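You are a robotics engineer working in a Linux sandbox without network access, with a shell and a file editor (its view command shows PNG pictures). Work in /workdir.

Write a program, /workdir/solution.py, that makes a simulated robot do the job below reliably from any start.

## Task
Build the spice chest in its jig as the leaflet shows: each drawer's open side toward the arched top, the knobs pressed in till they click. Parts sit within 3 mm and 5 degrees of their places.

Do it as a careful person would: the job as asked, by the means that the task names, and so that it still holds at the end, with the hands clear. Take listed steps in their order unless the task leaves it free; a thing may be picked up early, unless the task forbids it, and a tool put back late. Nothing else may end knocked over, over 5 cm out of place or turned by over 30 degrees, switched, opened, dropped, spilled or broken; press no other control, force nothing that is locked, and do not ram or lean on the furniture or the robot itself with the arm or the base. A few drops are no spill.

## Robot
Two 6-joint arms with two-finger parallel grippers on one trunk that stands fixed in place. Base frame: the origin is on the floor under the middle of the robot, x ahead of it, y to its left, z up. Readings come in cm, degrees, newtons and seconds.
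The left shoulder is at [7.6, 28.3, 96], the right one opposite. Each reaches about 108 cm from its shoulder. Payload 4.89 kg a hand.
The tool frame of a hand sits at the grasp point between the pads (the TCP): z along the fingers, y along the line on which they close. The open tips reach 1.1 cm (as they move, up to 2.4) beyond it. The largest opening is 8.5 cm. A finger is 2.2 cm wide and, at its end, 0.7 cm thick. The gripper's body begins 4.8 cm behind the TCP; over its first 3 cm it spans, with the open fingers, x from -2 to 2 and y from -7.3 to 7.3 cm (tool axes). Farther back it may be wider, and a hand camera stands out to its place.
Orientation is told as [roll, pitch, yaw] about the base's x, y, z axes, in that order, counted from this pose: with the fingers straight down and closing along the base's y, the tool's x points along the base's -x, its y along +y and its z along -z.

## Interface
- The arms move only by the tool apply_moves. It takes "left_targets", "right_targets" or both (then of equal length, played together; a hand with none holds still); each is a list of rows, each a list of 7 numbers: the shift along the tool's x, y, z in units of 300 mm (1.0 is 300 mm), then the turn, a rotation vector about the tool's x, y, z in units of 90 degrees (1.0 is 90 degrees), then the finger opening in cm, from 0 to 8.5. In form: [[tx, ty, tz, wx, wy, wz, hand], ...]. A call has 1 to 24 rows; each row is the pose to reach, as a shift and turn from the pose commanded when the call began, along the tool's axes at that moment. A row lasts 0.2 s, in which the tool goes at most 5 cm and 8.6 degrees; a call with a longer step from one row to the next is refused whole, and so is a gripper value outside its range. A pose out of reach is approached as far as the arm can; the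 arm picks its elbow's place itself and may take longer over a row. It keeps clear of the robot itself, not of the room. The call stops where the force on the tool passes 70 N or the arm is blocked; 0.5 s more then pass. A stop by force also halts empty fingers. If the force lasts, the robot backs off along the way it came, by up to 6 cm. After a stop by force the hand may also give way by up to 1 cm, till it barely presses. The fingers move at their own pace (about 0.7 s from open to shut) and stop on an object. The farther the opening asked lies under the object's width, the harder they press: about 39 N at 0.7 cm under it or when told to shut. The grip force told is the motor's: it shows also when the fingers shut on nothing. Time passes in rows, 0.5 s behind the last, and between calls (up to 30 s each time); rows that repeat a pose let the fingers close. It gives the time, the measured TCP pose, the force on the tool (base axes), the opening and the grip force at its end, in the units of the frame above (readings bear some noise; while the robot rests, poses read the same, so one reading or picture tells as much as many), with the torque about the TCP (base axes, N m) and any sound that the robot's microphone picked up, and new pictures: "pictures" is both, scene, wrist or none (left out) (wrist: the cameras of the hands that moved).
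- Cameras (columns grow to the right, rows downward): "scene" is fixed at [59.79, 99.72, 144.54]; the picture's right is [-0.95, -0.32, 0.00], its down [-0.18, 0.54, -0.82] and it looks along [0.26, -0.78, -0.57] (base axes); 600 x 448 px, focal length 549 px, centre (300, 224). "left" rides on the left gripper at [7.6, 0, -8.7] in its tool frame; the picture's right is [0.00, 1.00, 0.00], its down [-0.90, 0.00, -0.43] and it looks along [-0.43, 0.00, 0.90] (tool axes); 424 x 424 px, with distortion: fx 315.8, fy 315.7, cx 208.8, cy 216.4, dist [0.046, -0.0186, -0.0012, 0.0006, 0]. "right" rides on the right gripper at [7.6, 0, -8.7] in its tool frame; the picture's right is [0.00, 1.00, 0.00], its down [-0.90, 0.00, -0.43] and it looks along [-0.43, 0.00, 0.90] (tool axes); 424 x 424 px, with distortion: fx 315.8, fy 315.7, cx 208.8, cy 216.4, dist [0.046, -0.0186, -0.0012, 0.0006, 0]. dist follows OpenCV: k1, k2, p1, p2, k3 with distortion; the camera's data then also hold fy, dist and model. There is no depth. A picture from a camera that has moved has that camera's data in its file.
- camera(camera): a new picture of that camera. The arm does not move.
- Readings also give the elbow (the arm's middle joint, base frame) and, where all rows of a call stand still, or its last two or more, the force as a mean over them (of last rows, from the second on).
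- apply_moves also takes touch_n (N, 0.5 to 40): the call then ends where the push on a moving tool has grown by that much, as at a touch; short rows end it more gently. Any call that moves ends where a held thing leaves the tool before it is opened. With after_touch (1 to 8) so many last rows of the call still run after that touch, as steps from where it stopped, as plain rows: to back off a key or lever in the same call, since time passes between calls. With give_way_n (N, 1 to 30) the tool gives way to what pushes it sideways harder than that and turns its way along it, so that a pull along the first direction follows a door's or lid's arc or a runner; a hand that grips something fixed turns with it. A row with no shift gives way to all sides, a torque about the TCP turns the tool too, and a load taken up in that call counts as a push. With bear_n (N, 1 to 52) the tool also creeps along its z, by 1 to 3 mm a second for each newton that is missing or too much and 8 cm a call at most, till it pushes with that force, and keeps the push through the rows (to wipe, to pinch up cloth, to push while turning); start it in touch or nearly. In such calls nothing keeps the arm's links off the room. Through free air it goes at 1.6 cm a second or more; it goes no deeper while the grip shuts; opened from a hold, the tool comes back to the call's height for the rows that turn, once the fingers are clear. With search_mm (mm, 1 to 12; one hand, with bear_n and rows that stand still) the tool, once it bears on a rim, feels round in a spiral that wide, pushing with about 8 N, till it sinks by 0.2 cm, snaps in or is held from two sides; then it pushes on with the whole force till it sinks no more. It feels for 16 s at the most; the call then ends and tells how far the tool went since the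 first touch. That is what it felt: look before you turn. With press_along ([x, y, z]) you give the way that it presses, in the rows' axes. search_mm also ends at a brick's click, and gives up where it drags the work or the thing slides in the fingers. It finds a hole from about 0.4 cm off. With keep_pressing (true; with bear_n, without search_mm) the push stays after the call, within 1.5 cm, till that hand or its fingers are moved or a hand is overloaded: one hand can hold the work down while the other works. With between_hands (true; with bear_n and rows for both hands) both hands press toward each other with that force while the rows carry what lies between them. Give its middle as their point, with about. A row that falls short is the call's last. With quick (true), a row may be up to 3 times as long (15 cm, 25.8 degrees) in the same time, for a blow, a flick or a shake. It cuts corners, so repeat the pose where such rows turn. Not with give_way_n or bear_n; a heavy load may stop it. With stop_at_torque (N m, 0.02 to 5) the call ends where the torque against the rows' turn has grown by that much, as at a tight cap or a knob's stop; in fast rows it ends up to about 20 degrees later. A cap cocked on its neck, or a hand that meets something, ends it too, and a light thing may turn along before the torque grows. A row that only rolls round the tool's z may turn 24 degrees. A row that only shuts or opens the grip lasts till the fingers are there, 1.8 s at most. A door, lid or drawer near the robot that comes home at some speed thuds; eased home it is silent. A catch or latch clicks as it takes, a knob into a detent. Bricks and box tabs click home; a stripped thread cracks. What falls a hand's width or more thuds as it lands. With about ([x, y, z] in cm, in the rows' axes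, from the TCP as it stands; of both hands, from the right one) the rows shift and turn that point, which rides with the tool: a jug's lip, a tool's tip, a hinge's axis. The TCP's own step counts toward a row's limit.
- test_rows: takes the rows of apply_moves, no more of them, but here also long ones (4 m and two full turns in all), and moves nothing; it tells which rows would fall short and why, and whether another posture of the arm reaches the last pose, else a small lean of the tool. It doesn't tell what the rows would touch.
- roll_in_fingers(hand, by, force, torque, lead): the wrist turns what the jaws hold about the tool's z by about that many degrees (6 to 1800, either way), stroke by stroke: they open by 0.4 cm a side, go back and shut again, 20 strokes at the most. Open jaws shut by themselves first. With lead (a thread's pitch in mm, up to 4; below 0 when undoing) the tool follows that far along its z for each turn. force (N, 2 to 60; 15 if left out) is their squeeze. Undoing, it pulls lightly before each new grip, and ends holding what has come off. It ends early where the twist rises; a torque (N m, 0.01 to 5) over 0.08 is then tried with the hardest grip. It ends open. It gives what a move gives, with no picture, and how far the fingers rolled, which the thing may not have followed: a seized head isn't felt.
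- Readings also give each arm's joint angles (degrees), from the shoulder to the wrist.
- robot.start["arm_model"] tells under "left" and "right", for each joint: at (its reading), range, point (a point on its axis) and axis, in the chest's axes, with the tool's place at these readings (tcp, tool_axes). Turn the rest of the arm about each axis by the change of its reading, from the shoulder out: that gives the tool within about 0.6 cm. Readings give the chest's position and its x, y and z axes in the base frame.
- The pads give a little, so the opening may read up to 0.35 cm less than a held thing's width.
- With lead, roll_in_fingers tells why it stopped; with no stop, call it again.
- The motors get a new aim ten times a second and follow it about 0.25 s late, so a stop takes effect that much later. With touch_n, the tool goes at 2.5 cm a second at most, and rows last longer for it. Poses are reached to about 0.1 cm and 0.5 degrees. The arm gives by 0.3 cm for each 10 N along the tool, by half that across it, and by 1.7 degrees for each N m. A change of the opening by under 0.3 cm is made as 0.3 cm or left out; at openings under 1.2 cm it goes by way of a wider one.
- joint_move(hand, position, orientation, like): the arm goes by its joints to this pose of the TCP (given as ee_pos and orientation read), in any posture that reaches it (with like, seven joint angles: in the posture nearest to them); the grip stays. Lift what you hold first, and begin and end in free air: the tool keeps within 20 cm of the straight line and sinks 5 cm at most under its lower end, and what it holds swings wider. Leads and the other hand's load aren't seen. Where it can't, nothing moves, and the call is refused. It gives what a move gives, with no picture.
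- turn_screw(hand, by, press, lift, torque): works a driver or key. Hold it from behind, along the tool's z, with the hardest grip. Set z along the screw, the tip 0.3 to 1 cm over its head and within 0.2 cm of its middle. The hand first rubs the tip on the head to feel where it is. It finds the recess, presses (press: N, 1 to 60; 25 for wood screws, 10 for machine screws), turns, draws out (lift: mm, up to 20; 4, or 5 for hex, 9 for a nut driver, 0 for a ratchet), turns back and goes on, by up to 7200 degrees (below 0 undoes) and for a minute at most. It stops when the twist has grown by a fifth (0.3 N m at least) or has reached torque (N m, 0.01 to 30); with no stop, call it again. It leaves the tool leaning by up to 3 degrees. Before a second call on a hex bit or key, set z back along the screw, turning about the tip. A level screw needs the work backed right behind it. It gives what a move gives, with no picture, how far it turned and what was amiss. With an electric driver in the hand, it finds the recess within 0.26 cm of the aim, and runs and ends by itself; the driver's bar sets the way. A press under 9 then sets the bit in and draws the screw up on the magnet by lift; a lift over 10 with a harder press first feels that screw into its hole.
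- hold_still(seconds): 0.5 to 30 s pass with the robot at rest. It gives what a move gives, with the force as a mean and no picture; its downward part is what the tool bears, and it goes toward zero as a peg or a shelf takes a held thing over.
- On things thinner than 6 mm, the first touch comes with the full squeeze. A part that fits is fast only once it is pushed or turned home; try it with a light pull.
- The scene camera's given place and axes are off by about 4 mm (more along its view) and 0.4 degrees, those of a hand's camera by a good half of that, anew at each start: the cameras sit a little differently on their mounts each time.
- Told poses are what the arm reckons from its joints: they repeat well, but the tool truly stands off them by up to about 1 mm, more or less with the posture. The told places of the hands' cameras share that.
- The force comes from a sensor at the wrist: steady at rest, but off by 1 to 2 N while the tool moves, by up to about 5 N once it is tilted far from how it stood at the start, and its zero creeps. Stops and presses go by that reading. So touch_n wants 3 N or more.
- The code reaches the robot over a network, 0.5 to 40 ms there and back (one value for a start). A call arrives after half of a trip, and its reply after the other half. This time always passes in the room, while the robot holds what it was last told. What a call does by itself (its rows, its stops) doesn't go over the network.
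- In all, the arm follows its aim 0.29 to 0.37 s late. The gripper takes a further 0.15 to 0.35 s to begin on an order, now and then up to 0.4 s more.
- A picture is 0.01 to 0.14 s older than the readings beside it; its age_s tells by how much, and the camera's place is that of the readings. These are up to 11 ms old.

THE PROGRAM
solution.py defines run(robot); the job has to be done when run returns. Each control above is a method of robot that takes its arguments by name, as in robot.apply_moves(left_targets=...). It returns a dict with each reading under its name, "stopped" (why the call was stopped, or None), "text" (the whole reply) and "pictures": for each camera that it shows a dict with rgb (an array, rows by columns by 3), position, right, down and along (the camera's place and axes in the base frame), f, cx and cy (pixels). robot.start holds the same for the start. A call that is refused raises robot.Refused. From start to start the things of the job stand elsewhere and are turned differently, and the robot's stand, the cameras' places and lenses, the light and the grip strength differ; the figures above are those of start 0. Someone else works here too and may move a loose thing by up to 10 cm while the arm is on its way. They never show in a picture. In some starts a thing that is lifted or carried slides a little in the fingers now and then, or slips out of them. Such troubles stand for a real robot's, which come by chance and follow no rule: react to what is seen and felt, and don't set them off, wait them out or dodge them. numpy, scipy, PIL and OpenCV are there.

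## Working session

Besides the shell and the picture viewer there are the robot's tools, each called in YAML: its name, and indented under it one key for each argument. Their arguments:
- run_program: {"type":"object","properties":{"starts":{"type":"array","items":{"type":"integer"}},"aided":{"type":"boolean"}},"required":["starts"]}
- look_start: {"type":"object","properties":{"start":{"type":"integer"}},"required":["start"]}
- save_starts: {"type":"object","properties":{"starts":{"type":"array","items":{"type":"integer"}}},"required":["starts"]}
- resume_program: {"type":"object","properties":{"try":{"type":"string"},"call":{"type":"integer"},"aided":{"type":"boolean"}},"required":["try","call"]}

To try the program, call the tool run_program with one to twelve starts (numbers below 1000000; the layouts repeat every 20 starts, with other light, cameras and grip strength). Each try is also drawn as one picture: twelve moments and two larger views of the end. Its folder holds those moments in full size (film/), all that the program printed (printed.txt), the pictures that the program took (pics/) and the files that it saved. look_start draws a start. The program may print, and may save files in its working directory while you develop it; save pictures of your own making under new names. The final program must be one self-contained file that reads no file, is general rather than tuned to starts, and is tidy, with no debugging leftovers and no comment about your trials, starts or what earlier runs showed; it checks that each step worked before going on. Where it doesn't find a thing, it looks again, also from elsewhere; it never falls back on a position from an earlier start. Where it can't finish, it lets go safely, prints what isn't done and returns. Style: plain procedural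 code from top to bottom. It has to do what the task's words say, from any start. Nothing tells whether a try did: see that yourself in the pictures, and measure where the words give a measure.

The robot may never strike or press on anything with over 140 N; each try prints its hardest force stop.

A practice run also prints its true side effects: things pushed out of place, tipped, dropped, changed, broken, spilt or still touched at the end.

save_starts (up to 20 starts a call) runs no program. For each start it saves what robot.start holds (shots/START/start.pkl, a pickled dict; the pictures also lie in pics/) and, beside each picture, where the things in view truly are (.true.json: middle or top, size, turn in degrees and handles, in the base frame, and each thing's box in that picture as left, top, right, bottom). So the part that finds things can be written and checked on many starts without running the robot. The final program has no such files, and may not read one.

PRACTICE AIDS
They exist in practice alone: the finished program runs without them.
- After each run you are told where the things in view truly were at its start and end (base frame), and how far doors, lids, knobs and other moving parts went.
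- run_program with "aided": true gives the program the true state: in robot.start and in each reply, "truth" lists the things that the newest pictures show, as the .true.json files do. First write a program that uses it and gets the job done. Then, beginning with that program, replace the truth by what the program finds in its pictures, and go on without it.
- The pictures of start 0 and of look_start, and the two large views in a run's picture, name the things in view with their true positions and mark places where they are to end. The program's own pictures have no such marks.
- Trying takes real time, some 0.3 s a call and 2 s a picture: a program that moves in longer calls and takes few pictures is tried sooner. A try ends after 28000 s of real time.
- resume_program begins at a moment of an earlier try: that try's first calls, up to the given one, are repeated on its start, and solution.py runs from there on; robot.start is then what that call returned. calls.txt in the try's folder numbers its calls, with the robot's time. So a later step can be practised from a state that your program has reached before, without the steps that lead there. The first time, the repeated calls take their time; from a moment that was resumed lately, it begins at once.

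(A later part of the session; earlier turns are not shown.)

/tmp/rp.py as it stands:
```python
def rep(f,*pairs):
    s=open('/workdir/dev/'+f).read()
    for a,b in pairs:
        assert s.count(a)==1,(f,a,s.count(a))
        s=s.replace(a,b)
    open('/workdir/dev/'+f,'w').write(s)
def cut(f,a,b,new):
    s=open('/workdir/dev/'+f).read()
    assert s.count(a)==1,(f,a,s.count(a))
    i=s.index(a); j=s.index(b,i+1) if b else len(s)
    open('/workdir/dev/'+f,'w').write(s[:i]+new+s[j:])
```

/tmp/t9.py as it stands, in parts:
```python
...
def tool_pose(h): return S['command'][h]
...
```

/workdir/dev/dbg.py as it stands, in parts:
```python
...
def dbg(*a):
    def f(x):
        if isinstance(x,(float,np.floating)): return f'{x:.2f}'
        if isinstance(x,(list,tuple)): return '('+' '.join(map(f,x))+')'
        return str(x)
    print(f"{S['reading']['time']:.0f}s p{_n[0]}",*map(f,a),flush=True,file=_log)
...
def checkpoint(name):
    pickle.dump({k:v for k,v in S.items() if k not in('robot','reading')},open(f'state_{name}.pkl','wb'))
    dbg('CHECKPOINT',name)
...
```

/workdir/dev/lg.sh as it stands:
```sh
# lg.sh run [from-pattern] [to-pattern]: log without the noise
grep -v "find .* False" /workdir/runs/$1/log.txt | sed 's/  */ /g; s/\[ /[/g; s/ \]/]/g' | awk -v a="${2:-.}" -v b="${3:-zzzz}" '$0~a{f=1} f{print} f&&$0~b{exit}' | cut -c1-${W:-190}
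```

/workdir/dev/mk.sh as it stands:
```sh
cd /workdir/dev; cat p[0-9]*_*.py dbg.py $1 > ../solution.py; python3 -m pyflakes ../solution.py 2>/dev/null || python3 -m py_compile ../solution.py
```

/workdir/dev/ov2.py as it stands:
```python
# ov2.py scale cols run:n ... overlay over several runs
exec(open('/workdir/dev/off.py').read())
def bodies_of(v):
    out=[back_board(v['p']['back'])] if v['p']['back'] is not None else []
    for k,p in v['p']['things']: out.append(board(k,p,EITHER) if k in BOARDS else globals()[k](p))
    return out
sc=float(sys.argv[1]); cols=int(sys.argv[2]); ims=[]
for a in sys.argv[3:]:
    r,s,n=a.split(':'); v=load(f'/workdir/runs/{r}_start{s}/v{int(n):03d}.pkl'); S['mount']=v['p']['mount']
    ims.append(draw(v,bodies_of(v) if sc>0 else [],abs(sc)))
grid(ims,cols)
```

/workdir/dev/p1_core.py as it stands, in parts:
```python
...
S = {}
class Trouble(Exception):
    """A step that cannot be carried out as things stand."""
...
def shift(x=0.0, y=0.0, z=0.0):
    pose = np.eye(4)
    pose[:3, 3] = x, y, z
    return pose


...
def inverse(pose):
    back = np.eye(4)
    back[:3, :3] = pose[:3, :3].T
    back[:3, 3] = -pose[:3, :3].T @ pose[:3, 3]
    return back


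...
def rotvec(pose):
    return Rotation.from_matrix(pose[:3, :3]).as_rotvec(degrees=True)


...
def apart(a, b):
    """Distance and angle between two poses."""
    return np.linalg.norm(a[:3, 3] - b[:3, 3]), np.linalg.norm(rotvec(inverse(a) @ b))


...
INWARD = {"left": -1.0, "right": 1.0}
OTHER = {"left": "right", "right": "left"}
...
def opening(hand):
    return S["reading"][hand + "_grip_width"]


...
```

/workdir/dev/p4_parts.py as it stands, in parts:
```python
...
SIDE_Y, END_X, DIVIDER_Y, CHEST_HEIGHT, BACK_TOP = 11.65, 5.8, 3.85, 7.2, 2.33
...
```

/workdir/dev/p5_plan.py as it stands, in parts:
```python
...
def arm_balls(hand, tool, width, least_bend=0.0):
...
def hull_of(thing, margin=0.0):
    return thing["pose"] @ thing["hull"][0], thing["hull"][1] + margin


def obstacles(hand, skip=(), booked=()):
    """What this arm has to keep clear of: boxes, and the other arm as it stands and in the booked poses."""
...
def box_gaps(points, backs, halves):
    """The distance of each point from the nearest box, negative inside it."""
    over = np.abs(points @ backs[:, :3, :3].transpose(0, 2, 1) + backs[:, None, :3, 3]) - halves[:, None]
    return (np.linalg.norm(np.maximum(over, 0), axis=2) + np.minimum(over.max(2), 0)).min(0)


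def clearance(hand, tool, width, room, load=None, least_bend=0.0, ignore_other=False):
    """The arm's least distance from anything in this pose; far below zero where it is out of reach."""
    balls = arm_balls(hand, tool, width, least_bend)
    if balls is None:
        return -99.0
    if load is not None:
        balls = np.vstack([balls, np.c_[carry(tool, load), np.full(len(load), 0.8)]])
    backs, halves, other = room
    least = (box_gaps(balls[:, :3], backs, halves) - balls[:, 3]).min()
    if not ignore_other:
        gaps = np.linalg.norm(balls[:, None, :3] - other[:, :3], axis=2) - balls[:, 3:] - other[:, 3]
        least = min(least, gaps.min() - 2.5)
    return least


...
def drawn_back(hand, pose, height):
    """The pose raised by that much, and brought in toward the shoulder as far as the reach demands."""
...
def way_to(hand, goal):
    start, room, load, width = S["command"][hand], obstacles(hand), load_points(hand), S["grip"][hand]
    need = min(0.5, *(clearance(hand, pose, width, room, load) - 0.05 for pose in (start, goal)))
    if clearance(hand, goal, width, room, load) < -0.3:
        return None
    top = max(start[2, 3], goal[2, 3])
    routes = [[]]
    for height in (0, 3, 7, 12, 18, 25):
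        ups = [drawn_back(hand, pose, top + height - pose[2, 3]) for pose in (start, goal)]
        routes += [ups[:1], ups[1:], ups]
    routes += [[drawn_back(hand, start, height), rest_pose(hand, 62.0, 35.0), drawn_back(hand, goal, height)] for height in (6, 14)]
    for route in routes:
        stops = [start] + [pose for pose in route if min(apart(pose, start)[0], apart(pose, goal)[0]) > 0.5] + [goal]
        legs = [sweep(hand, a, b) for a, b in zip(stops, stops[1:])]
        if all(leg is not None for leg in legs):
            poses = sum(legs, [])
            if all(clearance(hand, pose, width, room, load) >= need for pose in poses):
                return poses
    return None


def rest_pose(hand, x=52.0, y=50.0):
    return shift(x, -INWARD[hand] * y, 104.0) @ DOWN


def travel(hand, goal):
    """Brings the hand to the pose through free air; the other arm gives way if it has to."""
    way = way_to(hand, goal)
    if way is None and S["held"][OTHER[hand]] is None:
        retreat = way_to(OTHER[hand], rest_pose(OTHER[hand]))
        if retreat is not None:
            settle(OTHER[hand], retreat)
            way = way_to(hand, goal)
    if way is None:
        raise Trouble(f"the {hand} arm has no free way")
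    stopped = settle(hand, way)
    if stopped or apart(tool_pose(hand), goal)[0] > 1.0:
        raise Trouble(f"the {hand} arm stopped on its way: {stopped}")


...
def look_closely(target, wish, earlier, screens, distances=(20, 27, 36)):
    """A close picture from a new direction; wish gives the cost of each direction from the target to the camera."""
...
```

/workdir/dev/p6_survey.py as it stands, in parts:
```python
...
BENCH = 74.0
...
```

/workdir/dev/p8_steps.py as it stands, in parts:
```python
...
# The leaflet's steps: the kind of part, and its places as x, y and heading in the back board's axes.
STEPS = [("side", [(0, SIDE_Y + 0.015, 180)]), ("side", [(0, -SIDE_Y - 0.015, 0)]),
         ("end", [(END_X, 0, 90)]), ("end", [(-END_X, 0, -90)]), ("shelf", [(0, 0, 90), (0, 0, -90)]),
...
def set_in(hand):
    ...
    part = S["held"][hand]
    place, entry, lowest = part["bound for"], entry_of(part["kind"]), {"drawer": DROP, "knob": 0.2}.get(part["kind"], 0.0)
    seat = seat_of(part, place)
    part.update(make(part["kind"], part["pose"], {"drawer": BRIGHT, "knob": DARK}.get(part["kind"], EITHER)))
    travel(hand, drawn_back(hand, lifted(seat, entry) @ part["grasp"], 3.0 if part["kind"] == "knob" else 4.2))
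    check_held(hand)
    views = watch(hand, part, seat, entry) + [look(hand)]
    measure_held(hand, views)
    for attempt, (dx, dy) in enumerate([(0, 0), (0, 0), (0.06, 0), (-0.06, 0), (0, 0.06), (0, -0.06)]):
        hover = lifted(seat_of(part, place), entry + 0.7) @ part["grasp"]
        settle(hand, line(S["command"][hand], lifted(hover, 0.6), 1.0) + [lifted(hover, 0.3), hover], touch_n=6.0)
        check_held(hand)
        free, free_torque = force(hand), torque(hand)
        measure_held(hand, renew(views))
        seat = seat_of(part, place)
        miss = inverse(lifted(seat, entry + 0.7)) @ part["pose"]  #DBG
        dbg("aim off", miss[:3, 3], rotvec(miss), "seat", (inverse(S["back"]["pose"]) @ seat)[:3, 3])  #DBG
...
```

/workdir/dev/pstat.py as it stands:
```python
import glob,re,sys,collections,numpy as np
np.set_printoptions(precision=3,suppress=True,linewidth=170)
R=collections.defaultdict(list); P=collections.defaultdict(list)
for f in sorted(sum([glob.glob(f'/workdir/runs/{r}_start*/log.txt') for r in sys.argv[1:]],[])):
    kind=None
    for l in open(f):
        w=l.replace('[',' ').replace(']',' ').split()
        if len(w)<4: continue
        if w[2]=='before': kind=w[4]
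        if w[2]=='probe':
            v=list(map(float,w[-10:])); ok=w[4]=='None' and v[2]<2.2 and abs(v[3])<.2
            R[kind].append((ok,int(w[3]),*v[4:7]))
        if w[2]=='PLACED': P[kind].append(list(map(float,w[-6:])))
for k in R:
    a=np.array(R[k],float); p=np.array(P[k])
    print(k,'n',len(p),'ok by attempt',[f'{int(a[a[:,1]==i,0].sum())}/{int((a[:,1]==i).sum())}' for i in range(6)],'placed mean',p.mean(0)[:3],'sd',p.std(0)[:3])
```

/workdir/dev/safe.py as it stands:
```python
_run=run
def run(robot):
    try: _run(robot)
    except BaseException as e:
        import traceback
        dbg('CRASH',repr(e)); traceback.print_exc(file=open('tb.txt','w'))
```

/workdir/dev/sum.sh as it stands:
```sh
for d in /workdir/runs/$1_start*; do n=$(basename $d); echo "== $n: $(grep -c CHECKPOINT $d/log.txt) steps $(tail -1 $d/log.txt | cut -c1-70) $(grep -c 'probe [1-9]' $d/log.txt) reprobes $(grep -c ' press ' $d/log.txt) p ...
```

```bash
cd /workdir/runs; grep -H "left the tool\|LOST" */log.txt | grep -v "snap" | sed 's/  */ /g; s/stopped in row//; s/what the .* held//' | cut -c1-200 | head -30; cd ../dev; python3 pstat.py 023 024
```

```text
014_start23/log.txt:120s p21 lifted  10 (left hand): the held thing left the tool; the commanded pose is now the measured one 0.00 [ 0.5 -1.1 0.3] [ 0.18 0.07 -0.03]
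014_start27/log.txt:200s p38 down  8 (left hand): the held thing left the tool; the commanded pose is now the measured one [0.07 0.13 4.22] [-3.28 0.12 -1.18] [-0.08 0.21 0.1 ]
022_start43/log.txt:100s p18 EVENT None  8 (left hand): the held thing left the tool; the commanded pose is now the measured one [82.37 30.01 87.35] 0.00
022_start43/log.txt:100s p18 lifted  8 (left hand): the held thing left the tool; the commanded pose is now the measured one 0.00 [-0.3 0.3 0.3]
022_start43/log.txt:100s p18 TROUBLE the side is not in the fingers  8 (left hand): the held thing left the tool; the commanded pose is now the measured one
022_start43/log.txt:100s p18 LOST side 0.00 [82.37 30.01 87.35] [82.37 30.01 88.85]
022_start44/log.txt:781s p142 EVENT thud  13 (right hand): the held thing left the tool; the commanded pose is now the measured one [ 80.68 -10.41 91.03] 0.00
022_start44/log.txt:781s p142 TROUBLE the right arm stopped on its way:  13 (right hand): the held thing left the tool; the commanded pose is now the measured one stopped in row 13 (right hand): the h
022_start44/log.txt:781s p142 LOST knob 0.00 [ 80.68 -10.41 91.03] [80.57 -9.68 89.34]
023_start48/log.txt:680s p128 EVENT thud  12 (right hand): the held thing left the tool; the commanded pose is now the measured one [104.24 -18.67 92.15] 3.64
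023_start48/log.txt:680s p128 lifted  12 (right hand): the held thing left the tool; the commanded pose is now the measured one 3.64 [ 0.2 -0.7 0.5]
023_start48/log.txt:680s p128 TROUBLE the drawer is not in the fingers  12 (right hand): the held thing left the tool; the commanded pose is now the measured one
023_start48/log.txt:680s p128 LOST drawer 3.64 [104.24 -18.67 92.15] [104.83 -18.52 92.59]
024_start44/log.txt:1241s p201 EVENT None  7 (right hand): the held thing left the tool; the commanded pose is now the measured one [ 89.92 -24.11 84.29] 0.00
024_start44/log.txt:1241s p201 TROUBLE a part slipped out of the fingers  7 (right hand): the held thing left the tool; the commanded pose is now the measured one
024_start44/log.txt:1243s p201 LOST knob 0.00 [ 89.93 -24.11 84.29] [ 90.11 -24.23 82.46]
side n 32 ok by attempt ['27/32', '1/5', '0/4', '2/4', '2/2', '0/0'] placed mean [ 0.006  0.041 -0.02 ] sd [0.035 0.025 0.019]
end n 32 ok by attempt ['32/32', '0/0', '0/0', '0/0', '0/0', '0/0'] placed mean [ 0.009  0.041 -0.007] sd [0.033 0.036 0.022]
shelf n 16 ok by attempt ['15/16', '1/1', '0/0', '0/0', '0/0', '0/0'] placed mean [-0.009 -0.002 -0.007] sd [0.029 0.037 0.018]
divider n 30 ok by attempt ['29/30', '1/1', '0/0', '0/0', '0/0', '0/0'] placed mean [ 0.007 -0.002  0.003] sd [0.073 0.042 0.023]
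drawer n 87 ok by attempt ['87/87', '0/0', '0/0', '0/0', '0/0', '0/0'] placed mean [0.034 0.016 0.005] sd [0.045 0.043 0.019]
knob n 64 ok by attempt ['62/65', '1/3', '1/2', '0/1', '0/1', '0/1'] placed mean [0.003 0.024 0.135] sd [0.068 0.057 0.017]
```

```bash
cd /workdir/dev; W=200 sh lg.sh 014_start23 "grasp" "p22" | head -20; echo; W=200 sh lg.sh 022_start43 "grasp" "seek" | head -12; echo; W=200 sh lg.sh 014_start27 "p3[4-9]" "p39" | head -20; ls ../runs/022_start43 | head -50 | tr '\n' ' '; ls ../runs/022_start43/film
```

```text
60s p13 grasp side tilt 0 offset 0 depth 1.00 flip 0 lean 0
67s p14 before pick 0.99 145.00 [-0.02 0.01 0.01 0. 0. 0.]
72s p14 gripped 1.00 [-0.17 0.2 0.58] [-0.03 0.05 0.01]
78s p14 lifted None 1.00 [0.17 -0.02 -0.93] [-0.03 0.04 -0.02]
94s p16 held 0.75 390.00 [0.08 0.08 -0.] [-0.04 -0.28 -0.02] (0.82)
96s p18 held 0.82 391.00 [-0.02 0.01 -0.01] [0.01 -0.06 -0.03] (0.77)
96s p18 aim off [-0.06 0.04 -0.05] [-0.2 -0.24 0.13] seat [0. 11.66 7.2]
99s p18 probe 0 None [-0.16 -0.16 0.24] [0. -0.02 -0.01] [-0.07 0.04 0.06] [-0.2 -0.24 0.13]
101s p18 down None [-0.07 0.06 -0.01] [0.07 -0.04 0.16] [0.04 0. 0.]
105s p20 PLACED left side 0.82 [-0.05 0.03 -0.01] [0.22 -0.12 0.06]
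105s p20 grasp side tilt -16 offset 0 depth 1.00 flip 0 lean 0
111s p21 before pick 0.88 145.00 [-0.03 0.02 0.01 -0. 0. 0.]
116s p21 gripped 1.00 [0.74 -0.9 0.88] [0.19 0.08 -0.02]
120s p21 lifted stopped in row 10 (left hand): the held thing left the tool; the commanded pose is now the measured one 0.00 [0.5 -1.1 0.3] [0.18 0.07 -0.03]
134s p23 held 0.18 249.00 [-0.24 -0.03 -0.14] [0. -0.65 0.07] (0.91 0.59)
136s p25 held 0.31 251.00 [0.09 -0.04 -0.06] [0. 0.13 0.13] (0.91 0.66)
136s p25 aim off [0.06 -0.05 -0.08] [-0.18 0.07 -0.08] seat [0. -11.67 7.2]
139s p25 probe 0 None [0.39 0.25 0.06] [-0.05 0.07 -0.01] [0.04 0.04 0.02] [-0.18 0.07 -0.08]
141s p25 down None [0.06 0.05 0.02] [0.14 -0.09 0.12] [-0.02 0.07 0.]
145s p27 PLACED right side 0.19 [0.05 0.25 0.03] [-0.17 0.09 -0.07]

77s p17 grasp side tilt 0 offset 0 depth 1.50 flip 0 lean 0
91s p18 before pick side left 0.96 148.00 [0.01 0.02 0.02] [-0.02 -0. -0.01]
96s p18 gripped 0.99 [0. 0.23 0.32] [-0.02 0.06 0.01] [-0.01 -0.02 0.]
100s p18 EVENT None stopped in row 8 (left hand): the held thing left the tool; the commanded pose is now the measured one [82.37 30.01 87.35] 0.00
100s p18 lifted stopped in row 8 (left hand): the held thing left the tool; the commanded pose is now the measured one 0.00 [-0.3 0.3 0.3]
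100s p18 TROUBLE the side is not in the fingers stopped in row 8 (left hand): the held thing left the tool; the commanded pose is now the measured one
100s p18 LOST side 0.00 [82.37 30.01 87.35] [82.37 30.01 88.85]

174s p34 held 0.16 431.00 [-0.02 -0. -0.02] [-0. 0.11 0.15] (0.42 0.20 0.97)
174s p34 aim off [-0.08 -0.16 0.01] [-0.3 0.03 0.] seat [5.78 0.06 7.2]
177s p34 probe 0 None [0.75 0.14 0.83] [0.01 -0.04 -0.02] [-0.02 -0.09 0.13] [-0.4 0.03 0.]
179s p34 down stopped in row 8 (left hand): the force on the tool changed by as much as was asked; the commanded pose now lies on the row's line, as far along as the tool got [0. -0.11 5.12] [-1.3 0.2
183s p36 held 0.17 429.00 [-0.03 -0.01 -0.04] [-0. 0.12 0.03] (0.59 0.19 0.98)
183s p36 aim off [-0.07 -0. 0.06] [-0.1 0.14 -0.07] seat [5.78 0.1 7.2]
187s p36 probe 1 None [2.19 -0.07 2.24] [0.04 0.1 -0.04] [-0.02 -0.02 0.21] [0.2 0.04 0.23]
189s p36 down stopped in row 9 (left hand): the force on the tool changed by as much as was asked; the commanded pose now lies on the row's line, as far along as the tool got [-0.01 -0.1 4.94] [1.51 0
194s p38 held 0.15 430.00 [0.1 -0.01 -0.05] [-0. 0.06 0.11] (0.39 0.22 0.95)
194s p38 aim off [0.06 -0.01 0.06] [0.1 0. 0.03] seat [5.77 0.1 7.2]
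198s p38 probe 2 None [1.25 0.47 0.86] [0. -0.02 -0.02] [0.08 -0.05 0.16] [-0.1 0. 0.03]
200s p38 down stopped in row 8 (left hand): the held thing left the tool; the commanded pose is now the measured one [0.07 0.13 4.22] [-3.28 0.12 -1.18] [-0.08 0.21 0.1]
204s p40 held 0.09 406.00 [-0.03 0.01 -0.] [-0. -0.21 0.03] (0.40 0.28 0.96)
204s p40 aim off [-0.12 0.12 0.03] [-0.2 -0.2 -0.33] seat [5.76 0.13 7.2]
207s p40 probe 3 None [-0.31 0.01 0.23] [0.01 -0.08 -0.01] [-0.06 0.03 0.04] [-0.1 0.1 -0.02]
213s p40 down None [-0.07 0.06 0.03] [-0.12 0.06 0.62] [-0.01 -0.02 0.01]
217s p42 PLACED top end board 0.08 [0.01 0.11 0.02] [0.05 0.1 0.42]
217s p42 grasp end tilt 0 offset 0 depth 1.00 flip 0 lean 0
226s p43 before pick 1.00 169.00 [-0.06 0.07 -0. 0. -0. -0.]
231s p43 gripped 1.00 [-0.01 -0.05 0.41] [-0.02 -0.03 -0.01]
calls.txt film film.png log.txt pics printed.txt solution.py state_survey.pkl v001.pkl v002.pkl v003.pkl v004.pkl v005.pkl v006.pkl v007.pkl v008.pkl v009.pkl v010.pkl v011.pkl v012.pkl v013.pkl v014.pkl v015.pkl v016.pkl v017.pkl v018.pkl v019.pkl v020.pkl 00_0s.png
01_6s.png
02_18s.png
03_24s.png
04_33s.png
05_41s.png
06_53s.png
07_60s.png
08_69s.png
09_74s.png
10_95s.png
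11_100s.png
```

```bash
cd /workdir/dev; python3 ov2.py -1.3 2 022:43:18 022:43:19 022:43:20 014:23:21 ; python3 - <<'E'
import cv2,numpy as np,glob
a=cv2.imread('/workdir/runs/022_start43/film/11_100s.png'); b=cv2.imread(sorted(glob.glob('/workdir/runs/014_start23/film/*'))[-1])
print(a.shape); cv2.imwrite('/tmp/b.png',np.hstack([a,b]))
E
```

```text
(400, 640, 3)
```

View /tmp/a.png

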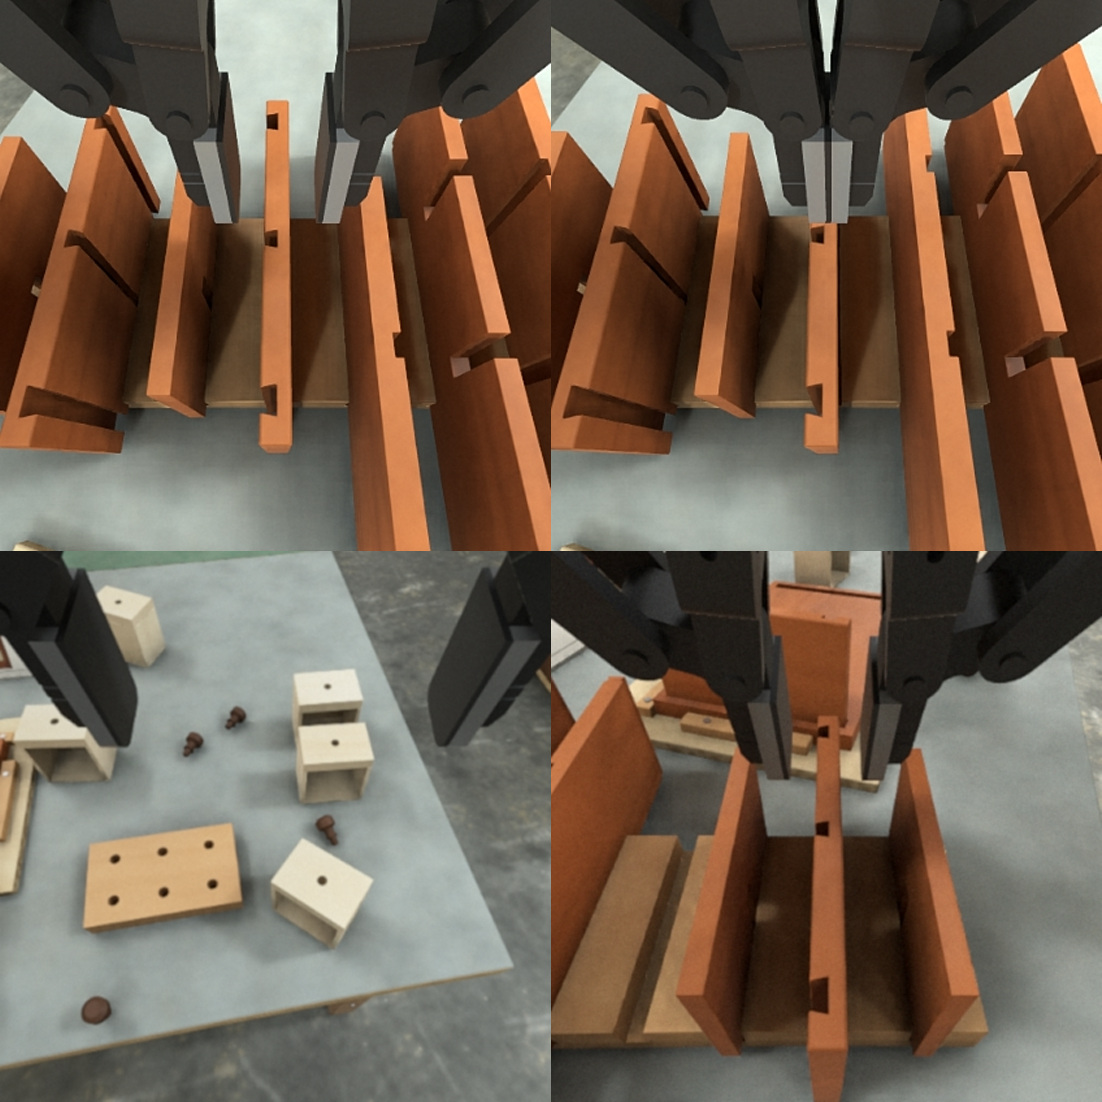

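View /tmp/b.png

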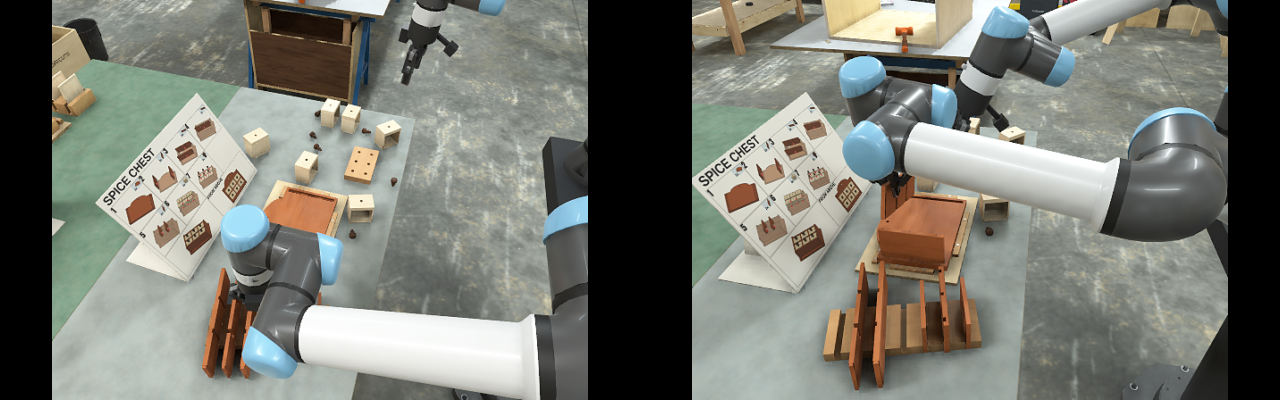

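```bash
cd /workdir/dev; python3 - <<'E'
exec(open('/tmp/rp.py').read())
rep('p5_plan.py',("""    routes += [[drawn_back(hand, start, height), rest_pose(hand, 62.0, 35.0), drawn_back(hand, goal, height)] for height in (6, 14)]
""","""    escapes = [start @ shift(z=-8.0), shift(y=-10.0 * INWARD[hand]) @ start, shift(x=-10.0) @ start]
    for height in (6, 14):
        routes += [[escape, drawn_back(hand, escape, height), drawn_back(hand, goal, height)] for escape in escapes]
        routes += [[drawn_back(hand, start, height), rest_pose(hand, 62.0, 35.0), drawn_back(hand, goal, height)]]
"""),
("""    way = way_to(hand, goal)
    if way is None and S["held"][OTHER[hand]] is None:
""","""    way, balls = way_to(hand, goal), arm_balls(hand, goal, S["grip"][hand])
    if balls is not None and S["held"][OTHER[hand]] is None and (way is None or ball_gap(balls, obstacles(hand)[2]) < 4.0):
"""),
("""            way = way_to(hand, goal)
    if way is None:
        raise""","""            way = way_to(hand, goal)
    if way is None:
        raise"""),
("""    least = (box_gaps(balls[:, :3], backs, halves) - balls[:, 3]).min()
    if not ignore_other:
        gaps = np.linalg.norm(balls[:, None, :3] - other[:, :3], axis=2) - balls[:, 3:] - other[:, 3]
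        least = min(least, gaps.min() - 2.5)
    return least
""","""    least = (box_gaps(balls[:, :3], backs, halves) - balls[:, 3]).min()
    return least if ignore_other else min(least, ball_gap(balls, other) - 2.5)
"""),
("""def clearance(hand""","""def ball_gap(balls, others):
    return (np.linalg.norm(balls[:, None, :3] - others[:, :3], axis=2) - balls[:, 3:] - others[:, 3]).min()


def clearance(hand"""))
rep('p8_steps.py',("[(0, SIDE_Y + 0.015, 180)]","[(0, SIDE_Y, 180)]"),("[(0, -SIDE_Y - 0.015, 0)]","[(0, -SIDE_Y, 0)]"),
("[(0, 0), (0, 0), (0.06, 0), (-0.06, 0), (0, 0.06), (0, -0.06)]","[(0, 0), (0, 0.03), (0, -0.06), (0.06, 0), (-0.06, 0), (0, 0.08)]"))
E
cat > drop.py <<'E'
# dev only: lets a part fall at a chosen moment, so that the recovery can be practised
_play=play
_D={'rows':0,'done':0}
def _plan_drop():
    rng=np.random.default_rng(int(abs(S['robot'].start['left_ee_pos'][0]*1000+S['robot'].start['right_ee_pos'][1]*100))+SALT)
    return int(rng.choice(DROP_PARTS)), int(rng.integers(*DROP_ROWS))
def play(hand,poses,**o):
    if 'plan' not in _D: _D['plan']=_plan_drop(); dbg('DROP PLAN',_D['plan'])
    k,r=_D['plan']; part=S['held'][hand]
    moving=apart(poses[-1],S['command'][hand])[0]>0.5
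    if part is None or _D['done'] or len(S['placed'])<k or not moving: return _play(hand,poses,**o)
    if _D['rows']+len(poses)<=r:
        _D['rows']+=len(poses); return _play(hand,poses,**o)
    n=max(0,r-_D['rows']); _D['done']=1
    poses=(poses+poses[-1:]*4)[:n+4]; w=opening(hand)+0.5
    if len(poses)>24: _play(hand,poses[:-24]); poses=poses[-24:]
    steps=[inverse(S['command'][hand])@p for p in poses]
    rows=[[*(s[:3,3]/30),*(rotvec(s)/90),min(8.5,w) if i>=len(steps)-4 else 0.0] for i,s in enumerate(steps)]
    S['reading']=S['robot'].apply_moves(**{hand+'_targets':np.array(rows).tolist()}); S['command'][hand]=poses[-1]
    part['pose']=tool_pose(hand)@inverse(part['grasp'])
    dbg('DROPPED',part['kind'],S['reading'].get('heard'),tool_pose(hand)[:3,3])
    raise Trouble('a part slipped out of the fingers')
E
cat > collect.py <<'E'
SALT=1; DROP_PARTS=range(7); DROP_ROWS=(7,30)
def seek(part):
    checkpoint('lost')
    views=[]; middle=hull_of(part)[0][:3,3]*(1,1,0)+(BENCH+3.0)*Z
    for _ in range(5):
        view=look_closely(middle,lambda sight:2*abs(sight[2]-0.85),views,[],(34,40))
        views+=[view] if view else []
    dbg('VIEWS',[v['n'] for v in views])
    raise RuntimeError('collected')
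E
python3 -c "import cv2; print(cv2.__version__, hasattr(cv2,'createLineSegmentDetector'))"; sh mk.sh "drop.py collect.py safe.py"
```

```text
4.12.0 True
```

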